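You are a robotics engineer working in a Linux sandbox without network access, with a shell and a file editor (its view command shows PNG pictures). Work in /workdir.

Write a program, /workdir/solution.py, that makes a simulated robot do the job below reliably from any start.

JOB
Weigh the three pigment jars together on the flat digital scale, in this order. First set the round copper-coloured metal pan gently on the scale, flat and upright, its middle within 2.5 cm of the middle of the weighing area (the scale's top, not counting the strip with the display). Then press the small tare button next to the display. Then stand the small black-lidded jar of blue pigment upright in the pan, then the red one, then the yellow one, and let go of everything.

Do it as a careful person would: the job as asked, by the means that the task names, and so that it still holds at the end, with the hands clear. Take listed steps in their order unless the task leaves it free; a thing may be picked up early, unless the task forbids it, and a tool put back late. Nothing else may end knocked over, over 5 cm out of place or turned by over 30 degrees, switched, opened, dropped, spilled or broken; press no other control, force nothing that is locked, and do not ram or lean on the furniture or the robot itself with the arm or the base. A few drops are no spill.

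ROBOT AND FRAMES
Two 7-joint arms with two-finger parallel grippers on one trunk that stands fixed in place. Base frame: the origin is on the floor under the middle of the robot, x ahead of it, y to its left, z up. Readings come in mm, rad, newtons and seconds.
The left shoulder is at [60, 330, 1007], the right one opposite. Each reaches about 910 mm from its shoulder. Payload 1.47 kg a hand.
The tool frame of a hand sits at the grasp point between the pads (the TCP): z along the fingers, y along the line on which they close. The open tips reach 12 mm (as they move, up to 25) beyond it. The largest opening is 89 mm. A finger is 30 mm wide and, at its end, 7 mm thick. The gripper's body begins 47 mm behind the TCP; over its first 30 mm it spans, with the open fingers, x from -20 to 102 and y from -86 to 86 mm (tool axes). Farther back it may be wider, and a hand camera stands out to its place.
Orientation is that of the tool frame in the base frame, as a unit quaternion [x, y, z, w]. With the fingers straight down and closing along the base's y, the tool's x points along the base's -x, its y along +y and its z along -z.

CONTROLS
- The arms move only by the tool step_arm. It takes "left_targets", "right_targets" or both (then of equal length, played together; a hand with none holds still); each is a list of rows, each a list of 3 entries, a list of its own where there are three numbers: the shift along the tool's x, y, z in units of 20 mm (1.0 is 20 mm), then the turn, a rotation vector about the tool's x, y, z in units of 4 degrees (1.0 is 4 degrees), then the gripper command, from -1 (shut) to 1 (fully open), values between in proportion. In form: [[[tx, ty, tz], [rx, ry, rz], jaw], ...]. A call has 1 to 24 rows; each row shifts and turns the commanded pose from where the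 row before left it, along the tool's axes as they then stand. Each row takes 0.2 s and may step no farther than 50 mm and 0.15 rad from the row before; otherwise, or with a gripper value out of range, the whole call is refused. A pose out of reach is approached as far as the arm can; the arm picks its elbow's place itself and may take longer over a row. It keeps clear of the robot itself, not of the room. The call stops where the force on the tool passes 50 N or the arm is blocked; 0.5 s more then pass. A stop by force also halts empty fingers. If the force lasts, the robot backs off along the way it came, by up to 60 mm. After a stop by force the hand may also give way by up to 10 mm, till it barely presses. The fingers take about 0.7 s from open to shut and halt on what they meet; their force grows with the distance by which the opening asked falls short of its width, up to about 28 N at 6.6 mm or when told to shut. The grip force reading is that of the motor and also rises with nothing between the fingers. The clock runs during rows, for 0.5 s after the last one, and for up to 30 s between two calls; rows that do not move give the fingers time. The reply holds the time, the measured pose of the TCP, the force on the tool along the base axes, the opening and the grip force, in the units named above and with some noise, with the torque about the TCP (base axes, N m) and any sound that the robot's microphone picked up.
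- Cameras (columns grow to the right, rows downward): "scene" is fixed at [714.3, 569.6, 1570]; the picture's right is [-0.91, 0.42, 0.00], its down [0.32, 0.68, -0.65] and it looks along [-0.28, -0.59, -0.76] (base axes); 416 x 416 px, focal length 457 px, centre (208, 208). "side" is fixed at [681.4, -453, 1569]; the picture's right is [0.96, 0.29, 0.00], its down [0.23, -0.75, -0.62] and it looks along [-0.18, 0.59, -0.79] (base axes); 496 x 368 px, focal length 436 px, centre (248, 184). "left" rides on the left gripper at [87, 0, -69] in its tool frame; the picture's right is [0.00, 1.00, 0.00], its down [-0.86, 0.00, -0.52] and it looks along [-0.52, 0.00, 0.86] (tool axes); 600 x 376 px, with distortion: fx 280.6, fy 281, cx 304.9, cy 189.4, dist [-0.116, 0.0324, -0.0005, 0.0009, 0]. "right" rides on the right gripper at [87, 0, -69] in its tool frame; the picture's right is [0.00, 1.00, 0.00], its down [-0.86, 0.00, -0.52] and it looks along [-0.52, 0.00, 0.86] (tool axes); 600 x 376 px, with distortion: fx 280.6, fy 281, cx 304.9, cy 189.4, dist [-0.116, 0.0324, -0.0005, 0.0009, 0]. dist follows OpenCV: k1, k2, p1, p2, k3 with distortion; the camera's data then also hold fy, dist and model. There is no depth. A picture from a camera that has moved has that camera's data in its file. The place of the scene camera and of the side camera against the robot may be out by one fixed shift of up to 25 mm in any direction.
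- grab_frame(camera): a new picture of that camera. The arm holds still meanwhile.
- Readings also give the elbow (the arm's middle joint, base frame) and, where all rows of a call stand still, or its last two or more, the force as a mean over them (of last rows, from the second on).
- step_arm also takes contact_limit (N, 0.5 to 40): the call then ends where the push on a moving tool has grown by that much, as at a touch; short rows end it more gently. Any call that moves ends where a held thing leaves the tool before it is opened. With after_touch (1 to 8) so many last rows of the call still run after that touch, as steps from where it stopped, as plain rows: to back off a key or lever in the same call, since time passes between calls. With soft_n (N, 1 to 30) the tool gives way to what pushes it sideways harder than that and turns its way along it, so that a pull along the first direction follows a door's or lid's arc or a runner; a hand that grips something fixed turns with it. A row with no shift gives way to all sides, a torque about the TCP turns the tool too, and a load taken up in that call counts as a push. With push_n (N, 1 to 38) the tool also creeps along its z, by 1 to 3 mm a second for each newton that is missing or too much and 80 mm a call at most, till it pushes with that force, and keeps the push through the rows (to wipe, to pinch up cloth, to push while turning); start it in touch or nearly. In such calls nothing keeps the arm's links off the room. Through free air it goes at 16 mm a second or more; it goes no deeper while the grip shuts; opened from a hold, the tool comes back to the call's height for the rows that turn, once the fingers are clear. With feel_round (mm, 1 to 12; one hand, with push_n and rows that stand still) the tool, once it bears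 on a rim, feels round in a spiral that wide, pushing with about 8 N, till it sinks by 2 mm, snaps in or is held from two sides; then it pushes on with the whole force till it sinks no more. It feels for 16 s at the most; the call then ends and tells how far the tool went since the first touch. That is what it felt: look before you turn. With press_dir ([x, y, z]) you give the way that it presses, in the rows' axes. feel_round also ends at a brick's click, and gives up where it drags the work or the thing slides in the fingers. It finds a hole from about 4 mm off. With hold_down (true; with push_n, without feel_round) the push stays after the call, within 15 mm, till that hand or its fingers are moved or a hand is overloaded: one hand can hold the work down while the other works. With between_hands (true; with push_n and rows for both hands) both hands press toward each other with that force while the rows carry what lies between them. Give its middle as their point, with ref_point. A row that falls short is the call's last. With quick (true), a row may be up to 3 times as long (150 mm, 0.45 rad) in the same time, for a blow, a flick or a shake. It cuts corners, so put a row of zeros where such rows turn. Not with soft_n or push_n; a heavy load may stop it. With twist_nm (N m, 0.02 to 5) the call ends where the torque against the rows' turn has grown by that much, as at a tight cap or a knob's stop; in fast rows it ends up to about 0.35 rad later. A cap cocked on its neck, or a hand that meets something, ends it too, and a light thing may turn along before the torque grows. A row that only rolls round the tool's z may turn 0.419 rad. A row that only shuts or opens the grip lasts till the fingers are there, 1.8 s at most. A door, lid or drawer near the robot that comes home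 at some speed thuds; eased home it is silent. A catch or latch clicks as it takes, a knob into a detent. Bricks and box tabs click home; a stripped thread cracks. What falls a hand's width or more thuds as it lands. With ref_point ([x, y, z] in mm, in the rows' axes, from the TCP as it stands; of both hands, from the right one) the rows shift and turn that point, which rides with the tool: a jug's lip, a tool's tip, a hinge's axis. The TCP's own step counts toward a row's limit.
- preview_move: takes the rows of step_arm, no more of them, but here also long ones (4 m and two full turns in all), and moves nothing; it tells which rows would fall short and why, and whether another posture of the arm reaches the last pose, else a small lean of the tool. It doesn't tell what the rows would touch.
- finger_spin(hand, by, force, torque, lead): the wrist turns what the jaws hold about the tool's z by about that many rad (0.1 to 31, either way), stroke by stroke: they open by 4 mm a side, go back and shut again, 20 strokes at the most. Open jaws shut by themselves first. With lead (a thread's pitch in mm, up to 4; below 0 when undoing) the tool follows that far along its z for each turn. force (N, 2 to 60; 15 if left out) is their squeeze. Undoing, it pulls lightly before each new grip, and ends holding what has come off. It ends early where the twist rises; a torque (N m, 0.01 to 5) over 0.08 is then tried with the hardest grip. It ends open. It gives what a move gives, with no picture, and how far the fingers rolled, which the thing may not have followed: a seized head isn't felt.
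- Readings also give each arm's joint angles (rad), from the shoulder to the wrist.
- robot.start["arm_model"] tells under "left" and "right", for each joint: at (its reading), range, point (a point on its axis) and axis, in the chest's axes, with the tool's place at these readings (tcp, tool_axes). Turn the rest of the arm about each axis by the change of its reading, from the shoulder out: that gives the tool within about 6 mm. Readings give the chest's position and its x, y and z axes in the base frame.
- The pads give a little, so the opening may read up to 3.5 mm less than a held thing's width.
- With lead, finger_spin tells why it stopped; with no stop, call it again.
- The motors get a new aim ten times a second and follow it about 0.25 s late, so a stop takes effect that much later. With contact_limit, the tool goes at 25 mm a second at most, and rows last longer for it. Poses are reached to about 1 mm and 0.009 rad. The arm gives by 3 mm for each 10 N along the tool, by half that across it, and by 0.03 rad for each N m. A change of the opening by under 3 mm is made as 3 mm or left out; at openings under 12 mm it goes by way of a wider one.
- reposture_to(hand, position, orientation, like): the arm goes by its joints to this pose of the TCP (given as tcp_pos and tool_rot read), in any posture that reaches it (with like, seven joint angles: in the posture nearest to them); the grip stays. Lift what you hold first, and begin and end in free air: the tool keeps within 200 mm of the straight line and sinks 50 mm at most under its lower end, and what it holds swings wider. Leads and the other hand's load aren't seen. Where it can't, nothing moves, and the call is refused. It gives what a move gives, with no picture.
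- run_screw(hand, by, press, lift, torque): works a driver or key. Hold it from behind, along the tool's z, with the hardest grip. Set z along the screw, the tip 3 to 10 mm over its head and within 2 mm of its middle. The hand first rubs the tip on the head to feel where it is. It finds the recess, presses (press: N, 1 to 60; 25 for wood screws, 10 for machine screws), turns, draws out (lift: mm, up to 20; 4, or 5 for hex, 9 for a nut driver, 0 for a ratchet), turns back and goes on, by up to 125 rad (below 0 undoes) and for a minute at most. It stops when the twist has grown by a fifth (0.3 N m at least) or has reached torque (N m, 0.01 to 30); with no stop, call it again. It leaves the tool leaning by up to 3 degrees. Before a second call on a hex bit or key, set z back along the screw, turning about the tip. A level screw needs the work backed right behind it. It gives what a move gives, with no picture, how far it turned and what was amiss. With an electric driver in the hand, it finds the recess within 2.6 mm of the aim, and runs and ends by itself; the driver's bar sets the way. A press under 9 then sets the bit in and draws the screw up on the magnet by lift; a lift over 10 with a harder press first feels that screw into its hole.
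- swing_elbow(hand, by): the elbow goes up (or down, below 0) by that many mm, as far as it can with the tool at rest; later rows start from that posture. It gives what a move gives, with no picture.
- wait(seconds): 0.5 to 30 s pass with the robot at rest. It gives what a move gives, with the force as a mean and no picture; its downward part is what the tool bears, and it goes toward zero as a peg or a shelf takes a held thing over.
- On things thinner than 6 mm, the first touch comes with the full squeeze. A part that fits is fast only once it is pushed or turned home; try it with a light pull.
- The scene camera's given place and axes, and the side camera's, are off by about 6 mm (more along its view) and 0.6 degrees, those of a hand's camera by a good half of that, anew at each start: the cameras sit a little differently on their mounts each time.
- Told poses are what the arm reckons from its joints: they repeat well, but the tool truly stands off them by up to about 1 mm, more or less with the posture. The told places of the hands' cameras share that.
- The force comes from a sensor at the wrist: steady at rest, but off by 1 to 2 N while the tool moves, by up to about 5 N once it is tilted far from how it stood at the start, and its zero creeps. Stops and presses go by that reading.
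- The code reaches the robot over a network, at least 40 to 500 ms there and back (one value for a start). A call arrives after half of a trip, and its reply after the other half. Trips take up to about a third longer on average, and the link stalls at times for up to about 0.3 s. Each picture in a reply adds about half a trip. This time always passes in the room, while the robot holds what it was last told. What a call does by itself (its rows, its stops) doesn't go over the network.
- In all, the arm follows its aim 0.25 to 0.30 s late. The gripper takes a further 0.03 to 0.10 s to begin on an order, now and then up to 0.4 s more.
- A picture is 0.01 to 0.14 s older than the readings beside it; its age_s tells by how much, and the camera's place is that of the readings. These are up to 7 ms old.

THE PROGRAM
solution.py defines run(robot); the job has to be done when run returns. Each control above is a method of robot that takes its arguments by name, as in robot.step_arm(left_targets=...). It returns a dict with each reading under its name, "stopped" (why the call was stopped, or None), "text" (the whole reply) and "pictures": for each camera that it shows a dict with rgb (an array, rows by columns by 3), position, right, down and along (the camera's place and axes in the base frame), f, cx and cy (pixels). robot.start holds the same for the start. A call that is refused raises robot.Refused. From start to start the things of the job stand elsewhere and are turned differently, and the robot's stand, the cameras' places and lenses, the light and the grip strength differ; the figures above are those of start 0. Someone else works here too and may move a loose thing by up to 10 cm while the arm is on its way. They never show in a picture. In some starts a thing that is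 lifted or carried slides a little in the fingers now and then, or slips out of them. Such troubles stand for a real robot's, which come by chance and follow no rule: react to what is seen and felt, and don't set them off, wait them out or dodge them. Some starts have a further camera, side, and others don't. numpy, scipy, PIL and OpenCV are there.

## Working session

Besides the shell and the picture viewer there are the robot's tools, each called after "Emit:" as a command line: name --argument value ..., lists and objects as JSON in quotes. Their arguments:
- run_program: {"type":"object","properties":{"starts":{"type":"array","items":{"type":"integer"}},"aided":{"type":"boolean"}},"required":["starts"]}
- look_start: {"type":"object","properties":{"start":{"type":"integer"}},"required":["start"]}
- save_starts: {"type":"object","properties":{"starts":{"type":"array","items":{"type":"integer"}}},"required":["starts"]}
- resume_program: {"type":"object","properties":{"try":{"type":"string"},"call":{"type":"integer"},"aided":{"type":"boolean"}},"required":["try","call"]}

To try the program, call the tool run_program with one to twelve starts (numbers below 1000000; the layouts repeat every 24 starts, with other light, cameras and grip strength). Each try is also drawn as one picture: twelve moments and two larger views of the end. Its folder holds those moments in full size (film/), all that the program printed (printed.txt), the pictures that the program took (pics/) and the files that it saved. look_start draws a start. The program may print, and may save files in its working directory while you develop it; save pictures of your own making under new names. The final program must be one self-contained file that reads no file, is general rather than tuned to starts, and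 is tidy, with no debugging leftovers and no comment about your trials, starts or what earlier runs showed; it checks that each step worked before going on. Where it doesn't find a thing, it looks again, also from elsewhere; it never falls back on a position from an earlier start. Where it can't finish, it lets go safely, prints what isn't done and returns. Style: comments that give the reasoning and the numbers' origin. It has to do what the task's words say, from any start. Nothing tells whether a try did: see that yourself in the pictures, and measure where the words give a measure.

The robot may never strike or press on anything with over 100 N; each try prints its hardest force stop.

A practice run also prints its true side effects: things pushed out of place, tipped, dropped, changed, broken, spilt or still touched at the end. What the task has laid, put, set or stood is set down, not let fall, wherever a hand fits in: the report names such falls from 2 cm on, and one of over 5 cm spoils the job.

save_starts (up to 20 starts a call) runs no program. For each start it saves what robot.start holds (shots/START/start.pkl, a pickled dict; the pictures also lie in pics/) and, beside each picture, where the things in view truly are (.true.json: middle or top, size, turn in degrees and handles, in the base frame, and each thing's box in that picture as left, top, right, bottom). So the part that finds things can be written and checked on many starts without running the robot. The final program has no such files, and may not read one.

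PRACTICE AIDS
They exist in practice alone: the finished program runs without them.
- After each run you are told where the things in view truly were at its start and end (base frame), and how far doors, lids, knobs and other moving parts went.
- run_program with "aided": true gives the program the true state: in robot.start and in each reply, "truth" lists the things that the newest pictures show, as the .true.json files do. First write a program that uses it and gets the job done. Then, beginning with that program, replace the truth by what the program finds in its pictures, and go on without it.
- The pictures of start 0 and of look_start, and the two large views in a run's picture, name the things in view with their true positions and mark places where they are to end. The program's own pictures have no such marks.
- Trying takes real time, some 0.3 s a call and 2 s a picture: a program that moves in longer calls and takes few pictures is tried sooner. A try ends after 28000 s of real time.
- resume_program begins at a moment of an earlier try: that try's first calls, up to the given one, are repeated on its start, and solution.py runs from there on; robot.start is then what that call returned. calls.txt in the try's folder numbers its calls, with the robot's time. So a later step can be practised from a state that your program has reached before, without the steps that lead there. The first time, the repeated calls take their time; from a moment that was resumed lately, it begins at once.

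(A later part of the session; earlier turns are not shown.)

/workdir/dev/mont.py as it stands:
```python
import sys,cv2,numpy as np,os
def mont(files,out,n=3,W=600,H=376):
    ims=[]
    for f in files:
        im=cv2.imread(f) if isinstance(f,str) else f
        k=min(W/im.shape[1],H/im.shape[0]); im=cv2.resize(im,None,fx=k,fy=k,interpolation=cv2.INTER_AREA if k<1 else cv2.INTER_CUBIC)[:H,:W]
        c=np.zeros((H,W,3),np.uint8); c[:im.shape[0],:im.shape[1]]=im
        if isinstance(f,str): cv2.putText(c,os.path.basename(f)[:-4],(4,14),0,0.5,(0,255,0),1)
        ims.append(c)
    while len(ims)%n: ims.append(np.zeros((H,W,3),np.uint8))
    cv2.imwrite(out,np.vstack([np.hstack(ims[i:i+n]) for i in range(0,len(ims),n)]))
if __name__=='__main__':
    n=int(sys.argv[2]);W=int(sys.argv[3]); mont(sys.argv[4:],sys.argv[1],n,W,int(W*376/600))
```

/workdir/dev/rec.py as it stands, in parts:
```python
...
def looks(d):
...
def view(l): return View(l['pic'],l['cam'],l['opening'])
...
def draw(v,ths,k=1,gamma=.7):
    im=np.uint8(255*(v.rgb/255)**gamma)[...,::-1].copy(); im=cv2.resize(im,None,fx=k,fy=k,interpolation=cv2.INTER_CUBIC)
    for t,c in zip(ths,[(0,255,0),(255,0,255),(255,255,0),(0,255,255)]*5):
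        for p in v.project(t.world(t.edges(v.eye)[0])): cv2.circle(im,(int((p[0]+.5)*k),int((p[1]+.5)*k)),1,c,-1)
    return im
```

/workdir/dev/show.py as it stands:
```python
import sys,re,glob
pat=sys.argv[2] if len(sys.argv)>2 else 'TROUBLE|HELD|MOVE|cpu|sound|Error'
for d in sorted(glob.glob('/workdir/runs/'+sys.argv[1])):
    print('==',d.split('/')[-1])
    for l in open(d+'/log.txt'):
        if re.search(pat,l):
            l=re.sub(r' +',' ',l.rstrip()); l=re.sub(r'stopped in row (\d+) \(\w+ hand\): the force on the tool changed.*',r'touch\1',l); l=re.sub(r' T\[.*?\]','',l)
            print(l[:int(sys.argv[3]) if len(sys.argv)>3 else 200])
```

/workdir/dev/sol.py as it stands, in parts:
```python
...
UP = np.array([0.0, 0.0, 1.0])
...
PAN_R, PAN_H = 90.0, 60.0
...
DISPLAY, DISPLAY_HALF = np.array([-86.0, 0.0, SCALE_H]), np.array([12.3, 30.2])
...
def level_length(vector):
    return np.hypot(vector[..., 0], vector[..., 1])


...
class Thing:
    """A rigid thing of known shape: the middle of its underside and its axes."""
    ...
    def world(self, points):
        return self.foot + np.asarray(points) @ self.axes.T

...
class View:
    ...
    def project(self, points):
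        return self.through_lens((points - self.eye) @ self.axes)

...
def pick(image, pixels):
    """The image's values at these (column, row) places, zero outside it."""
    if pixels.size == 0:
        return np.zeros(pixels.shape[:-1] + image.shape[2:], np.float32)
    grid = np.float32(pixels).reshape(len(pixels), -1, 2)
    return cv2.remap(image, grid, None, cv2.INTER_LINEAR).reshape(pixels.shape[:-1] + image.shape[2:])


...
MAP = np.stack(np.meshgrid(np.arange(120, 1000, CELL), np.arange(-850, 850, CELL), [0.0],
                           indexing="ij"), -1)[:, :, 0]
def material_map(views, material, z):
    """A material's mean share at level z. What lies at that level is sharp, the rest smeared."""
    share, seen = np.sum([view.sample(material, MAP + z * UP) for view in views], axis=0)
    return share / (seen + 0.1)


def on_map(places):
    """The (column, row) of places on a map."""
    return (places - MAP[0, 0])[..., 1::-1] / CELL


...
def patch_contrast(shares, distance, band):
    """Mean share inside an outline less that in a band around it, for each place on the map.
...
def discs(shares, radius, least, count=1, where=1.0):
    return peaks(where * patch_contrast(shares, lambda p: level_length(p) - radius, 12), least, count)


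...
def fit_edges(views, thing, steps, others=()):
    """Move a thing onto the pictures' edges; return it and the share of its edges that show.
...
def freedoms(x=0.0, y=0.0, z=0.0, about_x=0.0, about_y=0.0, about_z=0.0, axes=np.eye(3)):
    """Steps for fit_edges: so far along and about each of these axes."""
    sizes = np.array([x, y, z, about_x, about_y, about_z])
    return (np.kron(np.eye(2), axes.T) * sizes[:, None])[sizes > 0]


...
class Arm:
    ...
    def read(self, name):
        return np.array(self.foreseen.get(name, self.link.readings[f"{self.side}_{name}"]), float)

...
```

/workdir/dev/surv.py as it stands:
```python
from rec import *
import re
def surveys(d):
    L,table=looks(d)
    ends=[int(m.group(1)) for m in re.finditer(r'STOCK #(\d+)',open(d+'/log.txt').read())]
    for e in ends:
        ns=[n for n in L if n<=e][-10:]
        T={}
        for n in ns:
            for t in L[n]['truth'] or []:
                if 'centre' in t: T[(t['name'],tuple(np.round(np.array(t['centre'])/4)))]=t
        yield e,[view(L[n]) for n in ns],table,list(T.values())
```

Emit:
run_program --starts '[0,1,2,3,6,7,8,11]' --aided true

```text
start 0: the program ran to its end; ended at 843 s after 432 calls; force stops 0; side effects: pigment was dropped, not set down; pigment jar was let fall 12 cm into its place; picture: runs/014_start0/film.png
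truly, at the start (base frame, mm): warmer pan middle [433.0, -115.0, 810.0], turned 95.0 degrees; kitchen scale pan top [718.0, -72.0, 798.0], turned -90.0 degrees; kitchen scale tare button middle [614.0, -127.0, 799.0], slid to -0.0 (shut 0.0, open 2.0); pigment jar middle [704.0, 207.0, 816.0], turned 12.0 degrees; warmer pan top [433.0, -115.0, 786.0], turned 95.0 degrees; pigment jar middle [421.0, 66.0, 816.0], turned 177.0 degrees; pigment jar middle [548.0, 306.0, 816.0], turned -26.0 degrees; flat brush middle [409.0, 258.0, 892.0], turned -69.0 degrees; round brush middle [417.0, 267.0, 887.0], turned -68.0 degrees; flat brush middle [396.0, 263.0, 878.0], turned -71.0 degrees; brush tin middle [400.0, 283.0, 842.0], turned 90.0 degrees; mixing bowl middle [500.0, -342.0, 806.0], turned 90.0 degrees; kitchen scale middle [700.0, -72.0, 789.0], turned -90.0 degrees
truly, at the end (base frame, mm): warmer pan middle [718.0, -74.0, 828.0], turned 95.0 degrees; kitchen scale pan top [718.0, -72.0, 798.0], turned -90.0 degrees; kitchen scale tare button middle [614.0, -127.0, 799.0], slid to -0.0 (shut 0.0, open 2.0); pigment jar middle [685.0, -47.0, 840.0], turned 63.0 degrees; warmer pan top [718.0, -74.0, 804.0], turned 95.0 degrees; pigment jar middle [737.0, -27.0, 840.0], turned -168.0 degrees; pigment jar middle [548.0, 306.0, 816.0], turned -26.0 degrees; round brush middle [417.0, 267.0, 887.0], turned -68.0 degrees; flat brush middle [409.0, 258.0, 892.0], turned -69.0 degrees; flat brush middle [396.0, 263.0, 878.0], turned -71.0 degrees; brush tin middle [400.0, 283.0, 842.0], turned 90.0 degrees; mixing bowl middle [500.0, -342.0, 806.0], turned 90.0 degrees
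truly, parts that move: kitchen scale tare button slides from 0 (shut) to 2 (open) mm: -0 at the start, -0 to 2 on the way, -0 at the end
While standing the red jar in the pan: the red jar has slipped out.
While setting the pan on the scale: the pan is not where it was expected.
While standing the red jar in the pan: no hand can take the red jar where it has to go.
While standing the red jar in the pan: no hand can take the red jar where it has to go.
While standing the red jar in the pan: no hand can take the red jar where it has to go.
While standing the red jar in the pan: no hand can take the red jar where it has to go.
While standing the red jar in the pan: the scale is not to be seen.
While setting the pan on the scale: the scale is not to be seen.
While setting the pan on the scale: the scale is not to be seen.
While setting the pan on the scale: the scale is not to be seen.
While setting the pan on the scale: the scale is not to be seen.
While setting the pan on the scale: the scale is not to be seen.
While setting the pan on the scale: the scale is not to be seen.
While setting the pan on the scale: the scale is not to be seen.
While setting the pan on the scale: the scale is not to be seen.
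While setting the pan on the scale: the scale is not to be seen.
While setting the pan on the scale: the scale is not to be seen.
Not done: setting the pan on the scale; standing the blue jar in the pan; standing the red jar in the pan; standing the yellow jar in the pan; checking the result.

start 1: the program ran to its end; ended at 503 s after 221 calls; force stops 0; side effects: none; picture: runs/014_start1/film.png
truly, at the start (base frame, mm): warmer pan middle [338.0, -215.0, 810.0], turned -16.0 degrees; kitchen scale pan top [668.0, -182.0, 798.0], turned -90.0 degrees; kitchen scale tare button middle [564.0, -237.0, 799.0], slid to -0.0 (shut 0.0, open 2.0); pigment jar middle [504.0, 4.0, 816.0], turned 73.0 degrees; warmer pan top [338.0, -215.0, 786.0], turned -16.0 degrees; pigment jar middle [688.0, 25.0, 816.0], turned -75.0 degrees; pigment jar middle [525.0, 218.0, 816.0], turned 164.0 degrees; flat brush middle [359.0, 148.0, 892.0], turned -69.0 degrees; round brush middle [367.0, 157.0, 887.0], turned -68.0 degrees; flat brush middle [346.0, 153.0, 878.0], turned -71.0 degrees; mixing bowl middle [450.0, -452.0, 806.0], turned 90.0 degrees; brush tin middle [350.0, 173.0, 842.0], turned 90.0 degrees; kitchen scale middle [650.0, -182.0, 789.0], turned -90.0 degrees; paint tube middle [681.0, -522.0, 792.0], turned -177.0 degrees; paint tube middle [686.0, -592.0, 792.0], turned 177.0 degrees
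truly, at the end (base frame, mm): warmer pan middle [667.0, -180.0, 828.0], turned -5.0 degrees; kitchen scale pan top [668.0, -182.0, 798.0], turned -90.0 degrees; kitchen scale tare button middle [564.0, -237.0, 799.0], slid to -0.0 (shut 0.0, open 2.0); pigment jar middle [710.0, -170.0, 840.0], turned 76.0 degrees; warmer pan top [667.0, -180.0, 804.0], turned -5.0 degrees; pigment jar middle [657.0, -216.0, 840.0], turned -75.0 degrees; pigment jar middle [647.0, -148.0, 840.0], turned 62.0 degrees; mixing bowl middle [450.0, -452.0, 806.0], turned 90.0 degrees; round brush middle [367.0, 157.0, 887.0], turned -68.0 degrees; flat brush middle [359.0, 148.0, 892.0], turned -69.0 degrees; flat brush middle [346.0, 153.0, 878.0], turned -71.0 degrees; paint tube middle [681.0, -522.0, 792.0], turned -177.0 degrees; brush tin middle [350.0, 173.0, 842.0], turned 90.0 degrees
truly, parts that move: kitchen scale tare button slides from 0 (shut) to 2 (open) mm: -0 at the start, -0 to 2 on the way, -0 at the end
While standing the red jar in the pan: the red jar is not where it was expected.
While standing the yellow jar in the pan: the yellow jar has slipped out.
All done.

start 2: the program ran to its end; ended at 347 s after 154 calls; force stops 0; side effects: none; picture: runs/014_start2/film.png
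truly, at the start (base frame, mm): warmer pan middle [342.0, -154.0, 810.0], turned 59.0 degrees; kitchen scale pan top [667.0, -150.0, 798.0], turned -90.0 degrees; kitchen scale tare button middle [563.0, -205.0, 799.0], slid to -0.0 (shut 0.0, open 2.0); pigment jar middle [638.0, 116.0, 816.0], turned 149.0 degrees; warmer pan top [342.0, -154.0, 786.0], turned 59.0 degrees; pigment jar middle [637.0, 257.0, 816.0], turned 113.0 degrees; pigment jar middle [493.0, 152.0, 816.0], turned -170.0 degrees; flat brush middle [358.0, 180.0, 892.0], turned -69.0 degrees; round brush middle [367.0, 189.0, 887.0], turned -68.0 degrees; flat brush middle [345.0, 185.0, 878.0], turned -71.0 degrees; brush tin middle [349.0, 205.0, 842.0], turned 90.0 degrees; kitchen scale middle [649.0, -150.0, 789.0], turned -90.0 degrees; mixing bowl middle [449.0, -420.0, 806.0], turned 90.0 degrees
truly, at the end (base frame, mm): warmer pan middle [668.0, -153.0, 828.0], turned 55.0 degrees; kitchen scale pan top [667.0, -150.0, 798.0], turned -90.0 degrees; kitchen scale tare button middle [563.0, -205.0, 799.0], slid to -0.0 (shut 0.0, open 2.0); pigment jar middle [706.0, -143.0, 840.0], turned 126.0 degrees; warmer pan top [668.0, -153.0, 804.0], turned 55.0 degrees; pigment jar middle [636.0, -125.0, 840.0], turned 143.0 degrees; pigment jar middle [659.0, -191.0, 840.0], turned -147.0 degrees; mixing bowl middle [449.0, -420.0, 806.0], turned 90.0 degrees; round brush middle [367.0, 189.0, 887.0], turned -68.0 degrees; flat brush middle [358.0, 180.0, 892.0], turned -69.0 degrees; flat brush middle [345.0, 185.0, 878.0], turned -71.0 degrees; brush tin middle [349.0, 205.0, 842.0], turned 90.0 degrees; paint tube middle [680.0, -490.0, 792.0], turned -177.0 degrees; paint tube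 middle [685.0, -560.0, 792.0], turned 177.0 degrees
truly, parts that move: kitchen scale tare button slides from 0 (shut) to 2 (open) mm: -0 at the start, -0 to 2 on the way, -0 at the end
While setting the pan on the scale: the pan has slipped out.
All done.

start 3: the program ran to its end; ended at 370 s after 198 calls; force stops 0; side effects: pigment was dropped, not set down; pigment jar was let fall 11 cm into its place; picture: runs/014_start3/film.png
truly, at the start (base frame, mm): warmer pan middle [344.0, -45.0, 810.0], turned 21.0 degrees; kitchen scale pan top [668.0, -6.0, 798.0], turned -90.0 degrees; kitchen scale tare button middle [564.0, -61.0, 799.0], slid to -0.0 (shut 0.0, open 2.0); pigment jar middle [436.0, 143.0, 816.0], turned 11.0 degrees; warmer pan top [344.0, -45.0, 786.0], turned 21.0 degrees; pigment jar middle [719.0, 217.0, 816.0], turned 131.0 degrees; pigment jar middle [589.0, 155.0, 816.0], turned -167.0 degrees; flat brush middle [359.0, 324.0, 892.0], turned -69.0 degrees; round brush middle [368.0, 333.0, 887.0], turned -68.0 degrees; flat brush middle [346.0, 329.0, 878.0], turned -71.0 degrees; brush tin middle [350.0, 349.0, 842.0], turned 90.0 degrees; mixing bowl middle [450.0, -276.0, 806.0], turned 90.0 degrees; kitchen scale middle [650.0, -6.0, 789.0], turned -90.0 degrees
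truly, at the end (base frame, mm): warmer pan middle [669.0, -7.0, 828.0], turned 3.0 degrees; kitchen scale pan top [668.0, -6.0, 798.0], turned -90.0 degrees; kitchen scale tare button middle [564.0, -61.0, 799.0], slid to -0.0 (shut 0.0, open 2.0); pigment jar middle [671.0, -59.0, 840.0], turned 34.0 degrees; warmer pan top [669.0, -7.0, 804.0], turned 3.0 degrees; pigment jar middle [631.0, 5.0, 840.0], turned 175.0 degrees; pigment jar middle [707.0, 8.0, 840.0], turned -146.0 degrees; round brush middle [368.0, 333.0, 887.0], turned -68.0 degrees; flat brush middle [359.0, 324.0, 892.0], turned -69.0 degrees; flat brush middle [346.0, 329.0, 878.0], turned -71.0 degrees; brush tin middle [350.0, 349.0, 842.0], turned 90.0 degrees; mixing bowl middle [450.0, -276.0, 806.0], turned 90.0 degrees; paint tube middle [686.0, -416.0, 792.0], turned 177.0 degrees
truly, parts that move: kitchen scale tare button slides from 0 (shut) to 2 (open) mm: -0 at the start, -0 to 2 on the way, -0 at the end
While standing the red jar in the pan: the red jar has slipped out.
All done.

start 6: the program ran to its end; ended at 556 s after 254 calls; force stops 0; side effects: none; picture: runs/014_start6/film.png
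truly, at the start (base frame, mm): warmer pan middle [295.0, -53.0, 810.0], turned 95.0 degrees; kitchen scale pan top [668.0, -188.0, 798.0], turned -90.0 degrees; kitchen scale tare button middle [564.0, -243.0, 799.0], slid to -0.0 (shut 0.0, open 2.0); pigment jar middle [365.0, -223.0, 816.0], turned -95.0 degrees; warmer pan top [295.0, -53.0, 786.0], turned 95.0 degrees; pigment jar middle [599.0, 205.0, 816.0], turned 139.0 degrees; pigment jar middle [441.0, 29.0, 816.0], turned 2.0 degrees; flat brush middle [359.0, 142.0, 892.0], turned -69.0 degrees; round brush middle [367.0, 151.0, 887.0], turned -68.0 degrees; flat brush middle [346.0, 147.0, 878.0], turned -71.0 degrees; brush tin middle [350.0, 167.0, 842.0], turned 90.0 degrees; mixing bowl middle [450.0, -458.0, 806.0], turned 90.0 degrees; kitchen scale middle [650.0, -188.0, 789.0], turned -90.0 degrees; paint tube middle [681.0, -528.0, 792.0], turned -177.0 degrees; paint tube middle [686.0, -598.0, 792.0], turned 177.0 degrees
truly, at the end (base frame, mm): warmer pan middle [668.0, -188.0, 828.0], turned 63.0 degrees; kitchen scale pan top [668.0, -188.0, 798.0], turned -90.0 degrees; kitchen scale tare button middle [564.0, -243.0, 799.0], slid to -0.0 (shut 0.0, open 2.0); pigment jar middle [709.0, -180.0, 840.0], turned -95.0 degrees; warmer pan top [668.0, -188.0, 804.0], turned 63.0 degrees; pigment jar middle [642.0, -154.0, 840.0], turned 159.0 degrees; pigment jar middle [654.0, -223.0, 840.0], turned 177.0 degrees; mixing bowl middle [450.0, -458.0, 806.0], turned 90.0 degrees; round brush middle [367.0, 151.0, 887.0], turned -68.0 degrees; flat brush middle [359.0, 142.0, 892.0], turned -69.0 degrees; flat brush middle [346.0, 147.0, 878.0], turned -71.0 degrees; paint tube middle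 [681.0, -528.0, 792.0], turned -177.0 degrees; brush tin middle [350.0, 167.0, 842.0], turned 90.0 degrees
truly, parts that move: kitchen scale tare button slides from 0 (shut) to 2 (open) mm: -0 at the start, -0 to 2 on the way, -0 at the end
While standing the yellow jar in the pan: the yellow jar has slipped out.
While standing the yellow jar in the pan: the right hand ended 11 mm off its aim (stopped in row 19 (right hand): the held thing left the tool; the commanded pose is now the measured one).
While standing the yellow jar in the pan: the right hand ended 39 mm off its aim (stopped in row 14 (right hand): the held thing left the tool; the commanded pose is now the measured one).
All done.

start 7: the program ran to its end; ended at 924 s after 488 calls; force stops 0; side effects: none; picture: runs/014_start7/film.png
truly, at the start (base frame, mm): warmer pan middle [408.0, 1.0, 810.0], turned -67.0 degrees; kitchen scale pan top [668.0, 34.0, 798.0], turned -90.0 degrees; kitchen scale tare button middle [564.0, -21.0, 799.0], slid to -0.0 (shut 0.0, open 2.0); pigment jar middle [638.0, 171.0, 816.0], turned -6.0 degrees; warmer pan top [408.0, 1.0, 786.0], turned -67.0 degrees; pigment jar middle [552.0, 310.0, 816.0], turned 114.0 degrees; pigment jar middle [350.0, 197.0, 816.0], turned -92.0 degrees; flat brush middle [359.0, 364.0, 892.0], turned -69.0 degrees; round brush middle [368.0, 373.0, 887.0], turned -68.0 degrees; flat brush middle [346.0, 369.0, 878.0], turned -71.0 degrees; mixing bowl middle [450.0, -236.0, 806.0], turned 90.0 degrees; brush tin middle [350.0, 389.0, 842.0], turned 90.0 degrees; kitchen scale middle [650.0, 34.0, 789.0], turned -90.0 degrees
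truly, at the end (base frame, mm): warmer pan middle [669.0, 32.0, 828.0], turned -70.0 degrees; kitchen scale pan top [668.0, 34.0, 798.0], turned -90.0 degrees; kitchen scale tare button middle [564.0, -21.0, 799.0], slid to -0.0 (shut 0.0, open 2.0); pigment jar middle [667.0, 72.0, 840.0], turned -15.0 degrees; warmer pan top [669.0, 32.0, 804.0], turned -70.0 degrees; pigment jar middle [636.0, 9.0, 840.0], turned -77.0 degrees; pigment jar middle [707.0, 13.0, 840.0], turned 137.0 degrees; flat brush middle [359.0, 364.0, 892.0], turned -69.0 degrees; round brush middle [368.0, 373.0, 887.0], turned -68.0 degrees; flat brush middle [346.0, 369.0, 878.0], turned -71.0 degrees; brush tin middle [350.0, 389.0, 842.0], turned 90.0 degrees; mixing bowl middle [450.0, -236.0, 806.0], turned 90.0 degrees; paint tube middle [686.0, -376.0, 792.0], turned 177.0 degrees
truly, parts that move: kitchen scale tare button slides from 0 (shut) to 2 (open) mm: -0 at the start, -0 to 2 on the way, -0 at the end
While standing the red jar in the pan: the red jar has slipped out.
While checking the result: the display does not show the jars' weight.
While checking the result: the display does not show the jars' weight.
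While checking the result: the scale is not to be seen.
While setting the pan on the scale: the scale is not to be seen.
While setting the pan on the scale: the scale is not to be seen.
While setting the pan on the scale: the scale is not to be seen.
While setting the pan on the scale: the scale is not to be seen.
While setting the pan on the scale: the scale is not to be seen.
While setting the pan on the scale: the scale is not to be seen.
While setting the pan on the scale: the scale is not to be seen.
While setting the pan on the scale: the scale is not to be seen.
While setting the pan on the scale: the scale is not to be seen.
While setting the pan on the scale: the scale is not to be seen.
While setting the pan on the scale: the scale is not to be seen.
While setting the pan on the scale: the scale is not to be seen.
Not done: setting the pan on the scale; standing the blue jar in the pan; standing the red jar in the pan; standing the yellow jar in the pan; checking the result.

start 8: the program ran to its end; ended at 458 s after 244 calls; force stops 0; side effects: pigment on the floor; pigment was dropped, not set down; picture: runs/014_start8/film.png
truly, at the start (base frame, mm): warmer pan middle [339.0, -174.0, 810.0], turned 168.0 degrees; kitchen scale pan top [668.0, -108.0, 798.0], turned -90.0 degrees; kitchen scale tare button middle [564.0, -163.0, 799.0], slid to -0.0 (shut 0.0, open 2.0); pigment jar middle [636.0, 154.0, 816.0], turned -99.0 degrees; warmer pan top [339.0, -174.0, 786.0], turned 168.0 degrees; pigment jar middle [654.0, 305.0, 816.0], turned -117.0 degrees; pigment jar middle [564.0, 255.0, 816.0], turned -76.0 degrees; flat brush middle [359.0, 222.0, 892.0], turned -69.0 degrees; round brush middle [367.0, 231.0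, 887.0], turned -68.0 degrees; flat brush middle [346.0, 227.0, 878.0], turned -71.0 degrees; brush tin middle [350.0, 247.0, 842.0], turned 90.0 degrees; mixing bowl middle [450.0, -378.0, 806.0], turned 90.0 degrees; kitchen scale middle [650.0, -108.0, 789.0], turned -90.0 degrees; paint tube middle [681.0, -448.0, 792.0], turned -177.0 degrees
truly, at the end (base frame, mm): warmer pan middle [670.0, -111.0, 828.0], turned 143.0 degrees; kitchen scale pan top [668.0, -108.0, 798.0], turned -90.0 degrees; kitchen scale tare button middle [564.0, -163.0, 799.0], slid to -0.0 (shut 0.0, open 2.0); pigment jar middle [1020.0, 84.0, 36.0], turned 96.0 degrees; warmer pan top [670.0, -111.0, 804.0], turned 143.0 degrees; pigment jar middle [654.0, 305.0, 816.0], turned -117.0 degrees; pigment jar middle [564.0, 255.0, 816.0], turned -76.0 degrees; round brush middle [367.0, 231.0, 887.0], turned -68.0 degrees; flat brush middle [359.0, 222.0, 892.0], turned -69.0 degrees; mixing bowl middle [450.0, -378.0, 806.0], turned 90.0 degrees; flat brush middle [346.0, 227.0, 878.0], turned -71.0 degrees; brush tin middle [350.0, 247.0, 842.0], turned 90.0 degrees; paint tube middle [681.0, -448.0, 792.0], turned -177.0 degrees; paint tube middle [686.0, -518.0, 792.0], turned 177.0 degrees
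truly, parts that move: kitchen scale tare button slides from 0 (shut) to 2 (open) mm: -0 at the start, -0 to 2 on the way, -0 at the end
While setting the pan on the scale: the pan is not where it was expected.
While standing the blue jar in the pan: the blue jar has slipped out.
While standing the blue jar in the pan: the blue jar is not to be seen.
While standing the blue jar in the pan: the blue jar is not to be seen.
While standing the blue jar in the pan: the blue jar is not to be seen.
While standing the blue jar in the pan: the blue jar is not to be seen.
While standing the blue jar in the pan: the blue jar is not to be seen.
While standing the blue jar in the pan: the blue jar is not to be seen.
Not done: standing the blue jar in the pan; standing the red jar in the pan; standing the yellow jar in the pan; checking the result.

start 11: the program ran to its end; ended at 401 s after 200 calls; force stops 0; side effects: none; picture: runs/014_start11/film.png
truly, at the start (base frame, mm): warmer pan middle [324.0, -99.0, 810.0], turned -48.0 degrees; kitchen scale pan top [668.0, -205.0, 798.0], turned -90.0 degrees; kitchen scale tare button middle [564.0, -260.0, 799.0], slid to -0.0 (shut 0.0, open 2.0); pigment jar middle [544.0, -10.0, 816.0], turned -53.0 degrees; warmer pan top [324.0, -99.0, 786.0], turned -48.0 degrees; pigment jar middle [532.0, 227.0, 816.0], turned 117.0 degrees; pigment jar middle [691.0, 142.0, 816.0], turned -7.0 degrees; flat brush middle [359.0, 125.0, 892.0], turned -69.0 degrees; round brush middle [367.0, 134.0, 887.0], turned -68.0 degrees; flat brush middle [346.0, 130.0, 878.0], turned -71.0 degrees; brush tin middle [350.0, 150.0, 842.0], turned 90.0 degrees; mixing bowl middle [450.0, -475.0, 806.0], turned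 90.0 degrees; kitchen scale middle [650.0, -205.0, 789.0], turned -90.0 degrees
truly, at the end (base frame, mm): warmer pan middle [671.0, -207.0, 828.0], turned -76.0 degrees; kitchen scale pan top [668.0, -205.0, 798.0], turned -90.0 degrees; kitchen scale tare button middle [564.0, -260.0, 799.0], slid to -0.0 (shut 0.0, open 2.0); pigment jar middle [710.0, -199.0, 840.0], turned -115.0 degrees; warmer pan top [671.0, -207.0, 804.0], turned -76.0 degrees; pigment jar middle [658.0, -244.0, 840.0], turned -34.0 degrees; pigment jar middle [642.0, -175.0, 840.0], turned -107.0 degrees; mixing bowl middle [450.0, -475.0, 806.0], turned 90.0 degrees; round brush middle [367.0, 134.0, 887.0], turned -68.0 degrees; flat brush middle [359.0, 125.0, 892.0], turned -69.0 degrees; paint tube middle [681.0, -545.0, 792.0], turned -177.0 degrees; flat brush middle [346.0, 130.0, 878.0], turned -71.0 degrees
truly, parts that move: kitchen scale tare button slides from 0 (shut) to 2 (open) mm: -0 at the start, -0 to 2 on the way, -0 at the end
While standing the blue jar in the pan: the blue jar has slipped out.
All done.
```

```bash
cd /workdir/dev; python3 show.py '014_start[36]' 'DROP|TROUBLE|MOVE|HELD|TRUTH|^   (red|blue|yellow|pan|scale)|TEXT' 150 | awk '/==/{p=0; print} /DROP/{p=1} p'
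```

```text
== 014_start3
 DROP red 64 [651. 52.8 915.3]
 HELD off(tool) [ 12. 23. 120.] 90
 HELD off(tool) [ 12. 22. 166.] 90
 TROUBLE the red jar has slipped out
 TRUTH pigment jar [671.0, -59.0, 840.0] 0
 TRUTH pigment jar [650.0, 27.0, 831.0] 90
 scale [649.8 -7. 779.7] lean 0 err [-0.2 -1. -0.3] tilt 0
 pan [668.3 -7.6 797.7] lean 0 err [-0.7 -0.6 -0.3] tilt 0
 blue [670.8 -59.1 803.7] lean 0 err [-0.2 -0.1 -0.3] tilt 0
 yellow [589. 155.2 779.7] lean 0 err [-0. 0.2 -0.3] tilt 0
 red [641.5 60.3 831.7] lean 90 err [ 0.6 -1.5 0.7] tilt 90
 MOVE red cost 1.04 left grasp [652.1 19.7 837.7 -75.4 0. 0. ] spot [681. 263. 779.7] lying
 HELD off(tool) [ 2. -0. 1.] 90
 TRUTH pigment jar [682.0, 261.0, 807.0] 90
 MOVE red cost 3.27 left grasp [682.9 255.9 813.7 -79.5 -30. 0. ] spot [675. 296. 779.7]
 HELD off(tool) [-0. 0. 1.] 90
 HELD off(tool) [-0. 1. 1.] 0
 TRUTH pigment jar [675.0, 296.0, 816.0] 0
 MOVE red cost 0.66 left grasp [675.2 296.9 829.7 -20. 0. 0. ] spot [629.1 4.5 803.7]
 TRUTH pigment jar [631.0, 5.0, 840.0] 0
 MOVE yellow cost 1.30 right grasp [589. 155.2 829.7 10. 20. 0. ] spot [706.4 9. 803.7]
 TRUTH pigment jar [707.0, 8.0, 840.0] 0
 TEXT 48.5
== 014_start6
 DROP yellow 107 [ 568.1 -218.2 908.7]
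 HELD off(tool) [ 63. 53. 118.] 0
 HELD off(tool) [ 55. 53. 162.] 0
 TROUBLE the yellow jar has slipped out
 TRUTH pigment jar [400.0, -296.0, 816.0] 180
 scale [ 649.6 -188.9 779.4] lean 0 err [-0.4 -0.9 -0.6] tilt 0
 pan [ 667.2 -188.1 797.4] lean 0 err [-0.8 -0.1 -0.6] tilt 0
 red [ 641.7 -153.5 803.4] lean 0 err [-0.3 0.5 -0.6] tilt 0
 blue [ 708.3 -180.4 803.4] lean 0 err [-0.7 -0.4 -0.6] tilt 0
 yellow [ 399. -295. 851.4] lean 180 err [-1. 1. -0.6] tilt 180
 MOVE yellow cost 2.41 right grasp [ 399. -295. 829.4 -60. 60. 0. ] spot [ 414. -181. 779.4] lying
 HELD off(tool) [ 1. -0. 1.] 180
 HELD off(tool) [37. -7. 44.] 90
 TROUBLE the right hand ended 11 mm off its aim (stopped in row 19 (right hand): the held thing left the tool; the commanded pose is now the measured 
 TRUTH pigment jar [434.0, -200.0, 808.0] 90
 scale [ 649.6 -189.2 779.4] lean 0 err [-0.4 -1.2 -0.6] tilt 0
 pan [ 667.1 -187.8 797.4] lean 0 err [-0.9 0.2 -0.6] tilt 0
 red [ 641.7 -153.1 803.4] lean 0 err [-0.3 0.9 -0.6] tilt 0
 blue [ 708.1 -179.6 803.4] lean 0 err [-0.9 0.4 -0.6] tilt 0
 yellow [ 453. -230.4 807.4] lean 90 err [-0.6 -0.2 -0.6] tilt 90
 MOVE yellow cost 3.02 right grasp [ 430.1 -195.2 813.4 123.2 -30. 0. ] spot [351. -94. 779.4]
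 HELD off(tool) [-3. 0. 2.] 90
 HELD off(tool) [-8. -0. 41.] 90
 TROUBLE the right hand ended 39 mm off its aim (stopped in row 14 (right hand): the held thing left the tool; the commanded pose is now the measured 
 TRUTH pigment jar [366.0, -115.0, 808.0] 90
 scale [ 649.4 -189.3 779.4] lean 0 err [-0.6 -1.3 -0.6] tilt 0
 pan [ 667.4 -187.8 797.4] lean 0 err [-0.6 0.2 -0.6] tilt 0
 blue [ 708.3 -179.8 803.4] lean 0 err [-0.7 0.2 -0.6] tilt 0
 red [ 641.5 -153.1 803.4] lean 0 err [-0.5 0.9 -0.6] tilt 0
 yellow [ 386.9 -145.6 807.4] lean 90 err [-0.4 -1.6 -0.6] tilt 90
 MOVE yellow cost 3.66 right grasp [ 362. -111.8 813.4 126.4 -30. 0. ] spot [ 423. -232. 779.4]
 HELD off(tool) [-2. -0. 0.] 90
 HELD off(tool) [-2. -1. 1.] 0
 TRUTH pigment jar [422.0, -233.0, 816.0] 0
 MOVE yellow cost 0.56 right grasp [ 423.3 -233.8 829.4 70. 0. 0. ] spot [ 652.1 -225.9 803.4]
 TRUTH pigment jar [654.0, -223.0, 840.0] 0
 TEXT 48.5
```

```bash
cd /workdir/dev; python3 show.py '014_start[07]' 'DROP|TROUBLE|MOVE|HELD|TRUTH|^   (red|blue|yellow|pan|scale)|TEXT|STOCK|FIT scale' 150 | awk '/==/{p=0; n=0; print} /DROP/{p=1} p&&n++<58'
```

```text
== 014_start0
 DROP red 61 [738.1 -19.2 928.8]
 HELD off(tool) [-45. 6. 116.] 0
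 HELD off(tool) [-61. 7. 159.] 0
 TROUBLE the red jar has slipped out
 TRUTH pigment jar [737.0, -27.0, 840.0] 0
 STOCK #127 table 780.6 brushes 6
 scale [699.9 -73.4 780.6] lean 0 err [-0.1 -1.4 0.6] tilt 0
 pan [728.6 -99.2 796.1] lean 10 err [ 9.9 -20.2 -2.4] tilt 0
 blue [684.4 -47.1 802.1] lean 0 err [-0.6 -0.1 -1.9] tilt 0
 yellow [547.3 306. 780.6] lean 0 err [-0.7 -0. 0.6] tilt 0
 MOVE pan cost 0.33 right grasp [ 698.1 -170.9 850.1 -20. 0. 8. ] spot [717.9 -73.6 798.6]
 TROUBLE the pan is not where it was expected
 STOCK #152 table 780.6 brushes 10
 scale [699.7 -73. 780.6] lean 0 err [-0.3 -1. 0.6] tilt 0
 pan [717.9 -73.6 798.6] lean 0 err [-0.1 0.4 0.6] tilt 0
 yellow [547.2 306.5 780.6] lean 0 err [-0.8 0.5 0.6] tilt 0
 red [737.2 -25.4 804.6] lean 0 err [0.2 1.6 0.6] tilt 0
 blue [684.4 -47.2 804.6] lean 0 err [-0.6 -0.2 0.6] tilt 0
 TROUBLE no hand can take the red jar where it has to go
 STOCK #172 table 780.6 brushes 4
 scale [700. -72.5 780.6] lean 0 err [-0. -0.5 0.6] tilt 0
 pan [718.2 -73.3 798.6] lean 0 err [0.2 0.7 0.6] tilt 0
 blue [684.6 -47.3 804.6] lean 0 err [-0.4 -0.3 0.6] tilt 0
 yellow [547.5 305.9 780.6] lean 0 err [-0.5 -0.1 0.6] tilt 0
 red [737.2 -26.5 804.6] lean 0 err [0.2 0.5 0.6] tilt 0
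 TROUBLE no hand can take the red jar where it has to go
 STOCK #192 table 780.6 brushes 7
 scale [699.9 -73.1 780.6] lean 0 err [-0.1 -1.1 0.6] tilt 0
 pan [717.8 -73.6 798.6] lean 0 err [-0.2 0.4 0.6] tilt 0
 blue [684.7 -47.2 804.6] lean 0 err [-0.3 -0.2 0.6] tilt 0
 yellow [547.2 306.1 780.6] lean 0 err [-0.8 0.1 0.6] tilt 0
 red [737.4 -26.1 804.6] lean 0 err [0.4 0.9 0.6] tilt 0
 TROUBLE no hand can take the red jar where it has to go
 STOCK #212 table 780.6 brushes 7
 scale [699.9 -72.9 780.6] lean 0 err [-0.1 -0.9 0.6] tilt 0
 pan [718.1 -73.6 798.6] lean 0 err [0.1 0.4 0.6] tilt 0
 blue [684.7 -47.1 804.6] lean 0 err [-0.3 -0.1 0.6] tilt 0
 yellow [547.5 306.5 780.6] lean 0 err [-0.5 0.5 0.6] tilt 0
 red [737.5 -26. 804.6] lean 0 err [0.5 1. 0.6] tilt 0
 TROUBLE no hand can take the red jar where it has to go
 TROUBLE the scale is not to be seen
 STOCK #232 table 780.6 brushes 5
 TROUBLE the scale is not to be seen
 STOCK #252 table 780.6 brushes 10
 pan [716.8 -72.5 797.9] lean 3 err [-0.2 0.6 -0.2] tilt 0
 TROUBLE the scale is not to be seen
 STOCK #272 table 780.6 brushes 3
 pan [717.4 -72.9 797.4] lean 1 err [ 0.1 0.7 -0.6] tilt 0
 TROUBLE the scale is not to be seen
 STOCK #292 table 780.6 brushes 7
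 TROUBLE the scale is not to be seen
 STOCK #312 table 780.6 brushes 9
 pan [717.2 -72.8 797.3] lean 2 err [ 0.2 0.4 -0.7] tilt 0
 TROUBLE the scale is not to be seen
 STOCK #332 table 780.6 brushes 4
 pan [717.5 -73. 797.1] lean 1 err [ 0.1 0.7 -0.9] tilt 0
 TROUBLE the scale is not to be seen
 STOCK #352 table 780.6 brushes 8
== 014_start7
 DROP red 108 [564.3 47.2 910.3]
 HELD off(tool) [101. 30. 107.] 0
 HELD off(tool) [101. 31. 152.] 0
 TROUBLE the red jar has slipped out
 TRUTH pigment jar [395.0, 72.0, 816.0] 180
 STOCK #120 table 779.2 brushes 1
 scale [650.7 33.1 779.2] lean 0 err [ 0.7 -0.9 -0.8] tilt 0
 pan [670.1 31.5 797.2] lean 0 err [ 1.1 -0.5 -0.8] tilt 0
 yellow [350.5 197.1 779.2] lean 0 err [ 0.5 0.1 -0.8] tilt 0
 blue [666.9 72.8 803.2] lean 0 err [-0.1 0.8 -0.8] tilt 0
 red [395.1 71.3 857.5] lean 180 err [ 0.1 -0.7 5.5] tilt 180
 MOVE red cost 2.05 right grasp [395.1 71.3 835.5 90. 60. 0. ] spot [315. -34. 779.2] lying
 HELD off(tool) [-2. -0. 9.] 180
 HELD off(tool) [-4. -0. 8.] 90
 HELD off(tool) [-3. 3. 8.] 90
 TRUTH pigment jar [317.0, -40.0, 808.0] 90
 MOVE red cost 3.47 left grasp [316.7 -45.9 813.2 89.8 60. 0. ] spot [372. -58. 779.2]
 HELD off(tool) [-0. -1. -1.] 90
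 HELD off(tool) [-0. 0. -1.] 0
 TRUTH pigment jar [372.0, -58.0, 816.0] 0
 MOVE red cost 0.86 right grasp [372.8 -61.5 829.2 30. 0. 0. ] spot [636.1 8.6 803.2]
 TRUTH pigment jar [636.0, 9.0, 840.0] 0
 MOVE yellow cost 1.83 left grasp [350.5 197.1 829.2 100. 20. 0. ] spot [705.9 13.2 803.2]
 TRUTH pigment jar [707.0, 13.0, 840.0] 0
 FIT scale n3 #199 sup 0.87 at [650. 32.9 779.2] shift [-0.7 -0.2 0. ] lean 0.0 err [ 0. -1.1 -0.8] tilt 0
 TEXT 37.5
 TROUBLE the display does not show the jars' weight
 STOCK #222 table 779.2 brushes 6
 scale [650.7 33.2 779.2] lean 0 err [ 0.7 -0.8 -0.8] tilt 0
 pan [670. 31.4 797.2] lean 0 err [ 1. -0.6 -0.8] tilt 0
 blue [667.5 72.4 803.2] lean 0 err [ 0.5 0.4 -0.8] tilt 0
 red [636.5 9.3 803.2] lean 0 err [ 0.5 0.3 -0.8] tilt 0
 yellow [707.3 12.9 803.2] lean 0 err [ 0.3 -0.1 -0.8] tilt 0
 FIT scale n3 #226 sup 0.91 at [649.5 33.1 779.2] shift [-1.2 -0.2 0. ] lean 0.0 err [-0.5 -0.9 -0.8] tilt 0
 TEXT 37.0
 TROUBLE the display does not show the jars' weight
 TRUTH flat brush [346.0, 369.0, 878.0] 61
 TROUBLE the scale is not to be seen
 STOCK #248 table 779.2 brushes 1
 TROUBLE the scale is not to be seen
 STOCK #268 table 779.2 brushes 1
 pan [669.6 32.1 797.3] lean 1 err [ 1. -0.5 -0.7] tilt 0
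 TROUBLE the scale is not to be seen
 STOCK #288 table 779.2 brushes 8
 pan [669.8 32. 796.8] lean 1 err [ 1. -0.3 -1.2] tilt 0
 TROUBLE the scale is not to be seen
 STOCK #308 table 779.2 brushes 1
 TROUBLE the scale is not to be seen
 STOCK #328 table 779.2 brushes 6
 pan [670. 32.5 797.8] lean 2 err [ 1.2 -0.3 -0.2] tilt 0
 TROUBLE the scale is not to be seen
 STOCK #348 table 779.2 brushes 4
 TROUBLE the scale is not to be seen
 STOCK #368 table 779.2 brushes 1
 TROUBLE the scale is not to be seen
 STOCK #388 table 779.2 brushes 7
 pan [669.6 32.7 797.4] lean 2 err [ 1. -0.1 -0.6] tilt 0
 TROUBLE the scale is not to be seen
```

```bash
cd /workdir/dev; cat > t12.py <<'E'
from rec import *
L,table=looks('/workdir/runs/014_start7')
a=[draw(view(L[n]),[],1,1) for n in (199,226)]
cv2.imwrite('a.png',np.vstack([np.hstack(a),np.hstack([cv2.resize(x[150:338,150:450],None,fx=2,fy=2,interpolation=cv2.INTER_CUBIC) for x in a])]))
E
python3 t12.py; cat t9.py
```

```text
from surv import *
from multiprocessing import Pool
import sol
def one(d):
 o=[]; B=None
 for e,V,table,T in surveys(d):
  t=time.time()
  try:
    B=B or Bench(V); B.take_stock(V)
  except Trouble as x: o.append(f'{d[-11:]} {x}'); continue
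  J=[t for t in T if t['name']=='pigment jar']; s=f'{d[-11:]} #{e} {time.time()-t:.0f}s'
  scr=[B['pan']]+B.clutter[:1]
  for c in JARS:
    if c not in B.things: s+=f' | {c} MISSING'; continue
    j=B[c]; tj=min(J,key=lambda t:np.linalg.norm(t['centre']-j.middle))
    s+=f" | {c[0]}{'P' if B.over_pan(j.middle) else ''} e{np.linalg.norm(tj['centre']-j.middle):.0f} l{j.lean:.0f}/{tj['tilt']} p"+'/'.join(f'{pigment_share(V,j,k,scr)*100:.0f}' for k in JARS)+f" r{max(side_share(V,j,k,62,70,scr) for k in JARS)*100:.0f}"
  o.append(s)
 return '\n'.join(o)
with Pool(2) as P: print('\n'.join(P.map(one,sorted(sum([glob.glob('/workdir/runs/'+a) for a in sys.argv[1:]],[])),1)))
```

View /workdir/dev/a.png

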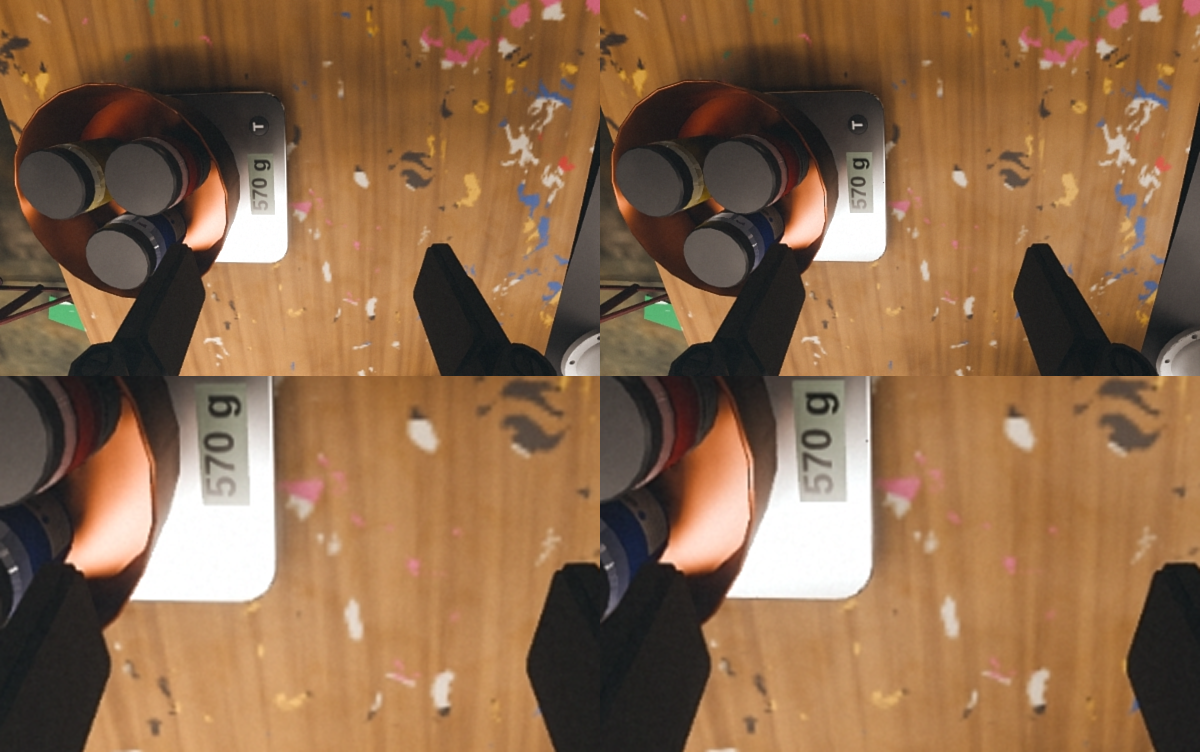

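```bash
cd /workdir/dev; cat > t13.py <<'E'
from rec import *
import re
rows=[]
for d in sorted(glob.glob('/workdir/runs/01[0234]_*')):
    log=open(d+'/log.txt').read().splitlines()
    try: L,table=looks(d)
    except AssertionError: continue
    last=None
    for l in log:
        m=re.match(r' FIT scale n3 #(\d+) sup \S+ at \[(.*?)\]',l)
        if m: last=(int(m.group(1)),np.array(m.group(2).split(),float))
        if l.startswith(' TEXT') and last:
            v=view(L[last[0]]); sc,_=fit_edges([v],Thing('scale',last[1]),freedoms(1,1,about_z=1))
            step=.5
            down, across = (np.arange(-half + 3, half - 3, step) for half in DISPLAY_HALF)
            points = np.stack(np.meshgrid(down, across, [0.0], indexing="ij"), -1)[:, :, 0]
            px=v.project(sc.world(DISPLAY+points))
            light = cv2.GaussianBlur(pick(v.rgb, px).mean(axis=2), (0, 0), 1) + 1
            paper = cv2.morphologyEx(light, cv2.MORPH_CLOSE, np.ones((21, 21)))
            ink=(1-light/paper).max(axis=0)
            rows.append((d[-11:],last[0],l.split()[1],light,ink,paper))
pickle.dump(rows,open('disp.pkl','wb'))
for r in rows:
    ink=r[4]
    w=lambda t:0.5*np.ptp(np.flatnonzero(ink>t)) if ink.max()>t else 0
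    if r[2]=='None' or ink.max()<.5 or len({round((w(t)-18)/10.5) for t in (.12,.15,.2,.3)})>1: print(r[0],r[1],r[2],f'max {ink.max():.2f} min {ink.min():.2f} paper {r[5].min():.0f}-{r[5].max():.0f}',[w(t) for t in (.08,.1,.12,.15,.2,.3)])
print(len(rows))
print('blank noise',np.sort([r[4][:35].max() for r in rows if r[2]!='None' and float(r[2])<32]).round(2).tolist())
print('first digit',np.sort([r[4][:26].max() for r in rows if r[2]!='None' and float(r[2])>32]).round(2).tolist())
E
python3 t13.py
```

```text
010_start14 53 28.5 max 0.67 min 0.03 paper 111-141 [np.float64(46.0), np.float64(45.0), np.float64(41.0), np.float64(30.5), np.float64(29.5), np.float64(28.5)]
/010_start7 53 28.5 max 0.87 min 0.04 paper 125-152 [np.float64(42.5), np.float64(39.5), np.float64(35.0), np.float64(30.0), np.float64(29.5), np.float64(29.0)]
012_start12 53 28.5 max 0.87 min 0.04 paper 130-159 [np.float64(41.5), np.float64(40.0), np.float64(38.0), np.float64(30.0), np.float64(30.0), np.float64(29.0)]
012_start15 53 28.0 max 0.76 min 0.06 paper 106-141 [np.float64(52.5), np.float64(47.0), np.float64(37.0), np.float64(30.0), np.float64(30.0), np.float64(29.0)]
012_start16 53 28.5 max 0.84 min 0.03 paper 117-150 [np.float64(43.0), np.float64(42.5), np.float64(42.5), np.float64(36.5), np.float64(30.0), np.float64(29.0)]
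012_start19 78 28.0 max 0.77 min 0.04 paper 113-152 [np.float64(53.0), np.float64(42.5), np.float64(42.5), np.float64(30.0), np.float64(29.0), np.float64(29.0)]
/012_start9 53 28.0 max 0.84 min 0.03 paper 113-156 [np.float64(54.0), np.float64(42.5), np.float64(41.0), np.float64(30.0), np.float64(29.5), np.float64(29.0)]
013_start19 103 28.0 max 0.78 min 0.03 paper 102-138 [np.float64(48.5), np.float64(42.5), np.float64(42.5), np.float64(30.0), np.float64(29.5), np.float64(29.0)]
/014_start3 67 28.0 max 0.83 min 0.03 paper 119-151 [np.float64(42.5), np.float64(38.0), np.float64(37.5), np.float64(30.0), np.float64(29.5), np.float64(29.0)]
/014_start7 66 29.0 max 0.86 min 0.06 paper 120-146 [np.float64(51.0), np.float64(37.5), np.float64(36.0), np.float64(30.0), np.float64(30.0), np.float64(29.5)]
/014_start7 199 37.5 max 0.64 min 0.01 paper 107-219 [np.float64(52.0), np.float64(52.0), np.float64(49.0), np.float64(47.0), np.float64(45.0), np.float64(37.5)]
/014_start7 226 37.0 max 0.74 min 0.02 paper 118-210 [np.float64(49.5), np.float64(49.5), np.float64(48.5), np.float64(48.0), np.float64(45.5), np.float64(37.5)]
73
blank noise [0.6700000166893005, 0.6800000071525574, 0.699999988079071, 0.7599999904632568, 0.7699999809265137, 0.7699999809265137, 0.7799999713897705, 0.7799999713897705, 0.800000011920929, 0.8100000023841858, 0.8100000023841858, 0.8100000023841858, 0.8100000023841858, 0.8100000023841858, 0.8199999928474426, 0.8199999928474426, 0.8199999928474426, 0.8199999928474426, 0.8299999833106995, 0.8399999737739563, 0.8399999737739563, 0.8500000238418579, 0.8500000238418579, 0.8500000238418579, 0.8500000238418579, 0.8500000238418579, 0.8600000143051147, 0.8600000143051147, 0.8700000047683716, 0.8700000047683716, 0.8899999856948853]
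first digit [0.6200000047683716, 0.6399999856948853, 0.6499999761581421, 0.6499999761581421, 0.6600000262260437, 0.7300000190734863, 0.7400000095367432, 0.7400000095367432, 0.75, 0.75, 0.7599999904632568, 0.7799999713897705, 0.7799999713897705, 0.7799999713897705, 0.7799999713897705, 0.7900000214576721, 0.7900000214576721, 0.7900000214576721, 0.800000011920929, 0.800000011920929, 0.800000011920929, 0.800000011920929, 0.800000011920929, 0.800000011920929, 0.8100000023841858, 0.8100000023841858, 0.8100000023841858, 0.8199999928474426, 0.8199999928474426, 0.8199999928474426, 0.8299999833106995, 0.8299999833106995, 0.8299999833106995, 0.8399999737739563, 0.8399999737739563, 0.8399999737739563, 0.8500000238418579, 0.8500000238418579, 0.8600000143051147, 0.8700000047683716, 0.8700000047683716, 0.8799999952316284]
```

```bash
cd /workdir/dev; cat > t12.py <<'E'
from surv import *
out=[]
for d,pickn in (('014_start0',(127,232)),('014_start7',(248,308))):
  for e,V,table,T in surveys('/workdir/runs/'+d):
    if e not in pickn: continue
    tp=[t for t in T if t['name']=='warmer pan'][0]['centre']; c=np.int32(on_map(np.array(tp)))
    row=[]
    z=table+78
    rgb=sum(pick(v.rgb,v.project(MAP+z*UP))*pick(v.clear,v.project(MAP+z*UP))[...,None] for v in V)/(sum(pick(v.clear,v.project(MAP+z*UP)) for v in V)[...,None]+.1)
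    cop=material_map(V,'copper',z); wood=material_map(V,'wood',z)
    pc=patch_contrast(cop,lambda p: level_length(p)-PAN_R,12)
    print(d,e,'contrast at truth',pc[c[1],c[0]].round(2),'max',pc.max().round(2),[p[:2] for p in discs(cop,PAN_R,0.05,3)],tp)
    for m in (np.uint8(rgb[...,::-1]),cv2.cvtColor(np.uint8(cop*255),8),cv2.cvtColor(np.uint8(wood*255),8),cv2.cvtColor(np.uint8(np.clip(pc*500,0,255)),8)):
        row.append(cv2.resize(m[c[1]-50:c[1]+50,c[0]-50:c[0]+50],None,fx=2.6,fy=2.6))
    out.append(np.hstack(row))
cv2.imwrite('a.png',np.vstack(out))
E
python3 t12.py
```

```text
014_start0 127 contrast at truth 0.31 max 0.32 [array([ 720., -115.]), array([717., -76.]), array([699.,  50.])] [718.0, -74.0, 828.0]
014_start0 232 contrast at truth 0.28 max 0.28 [array([ 723., -115.]), array([717., -76.]), array([678.,  41.])] [718.0, -74.0, 828.0]
014_start7 248 contrast at truth 0.1 max 0.16 [array([627.,  -7.]), array([669.,  32.]), array([576.,  65.])] [669.0, 32.0, 828.0]
014_start7 308 contrast at truth 0.11 max 0.15 [array([624., -10.]), array([666.,   8.]), array([669.,  32.])] [669.0, 32.0, 828.0]
```

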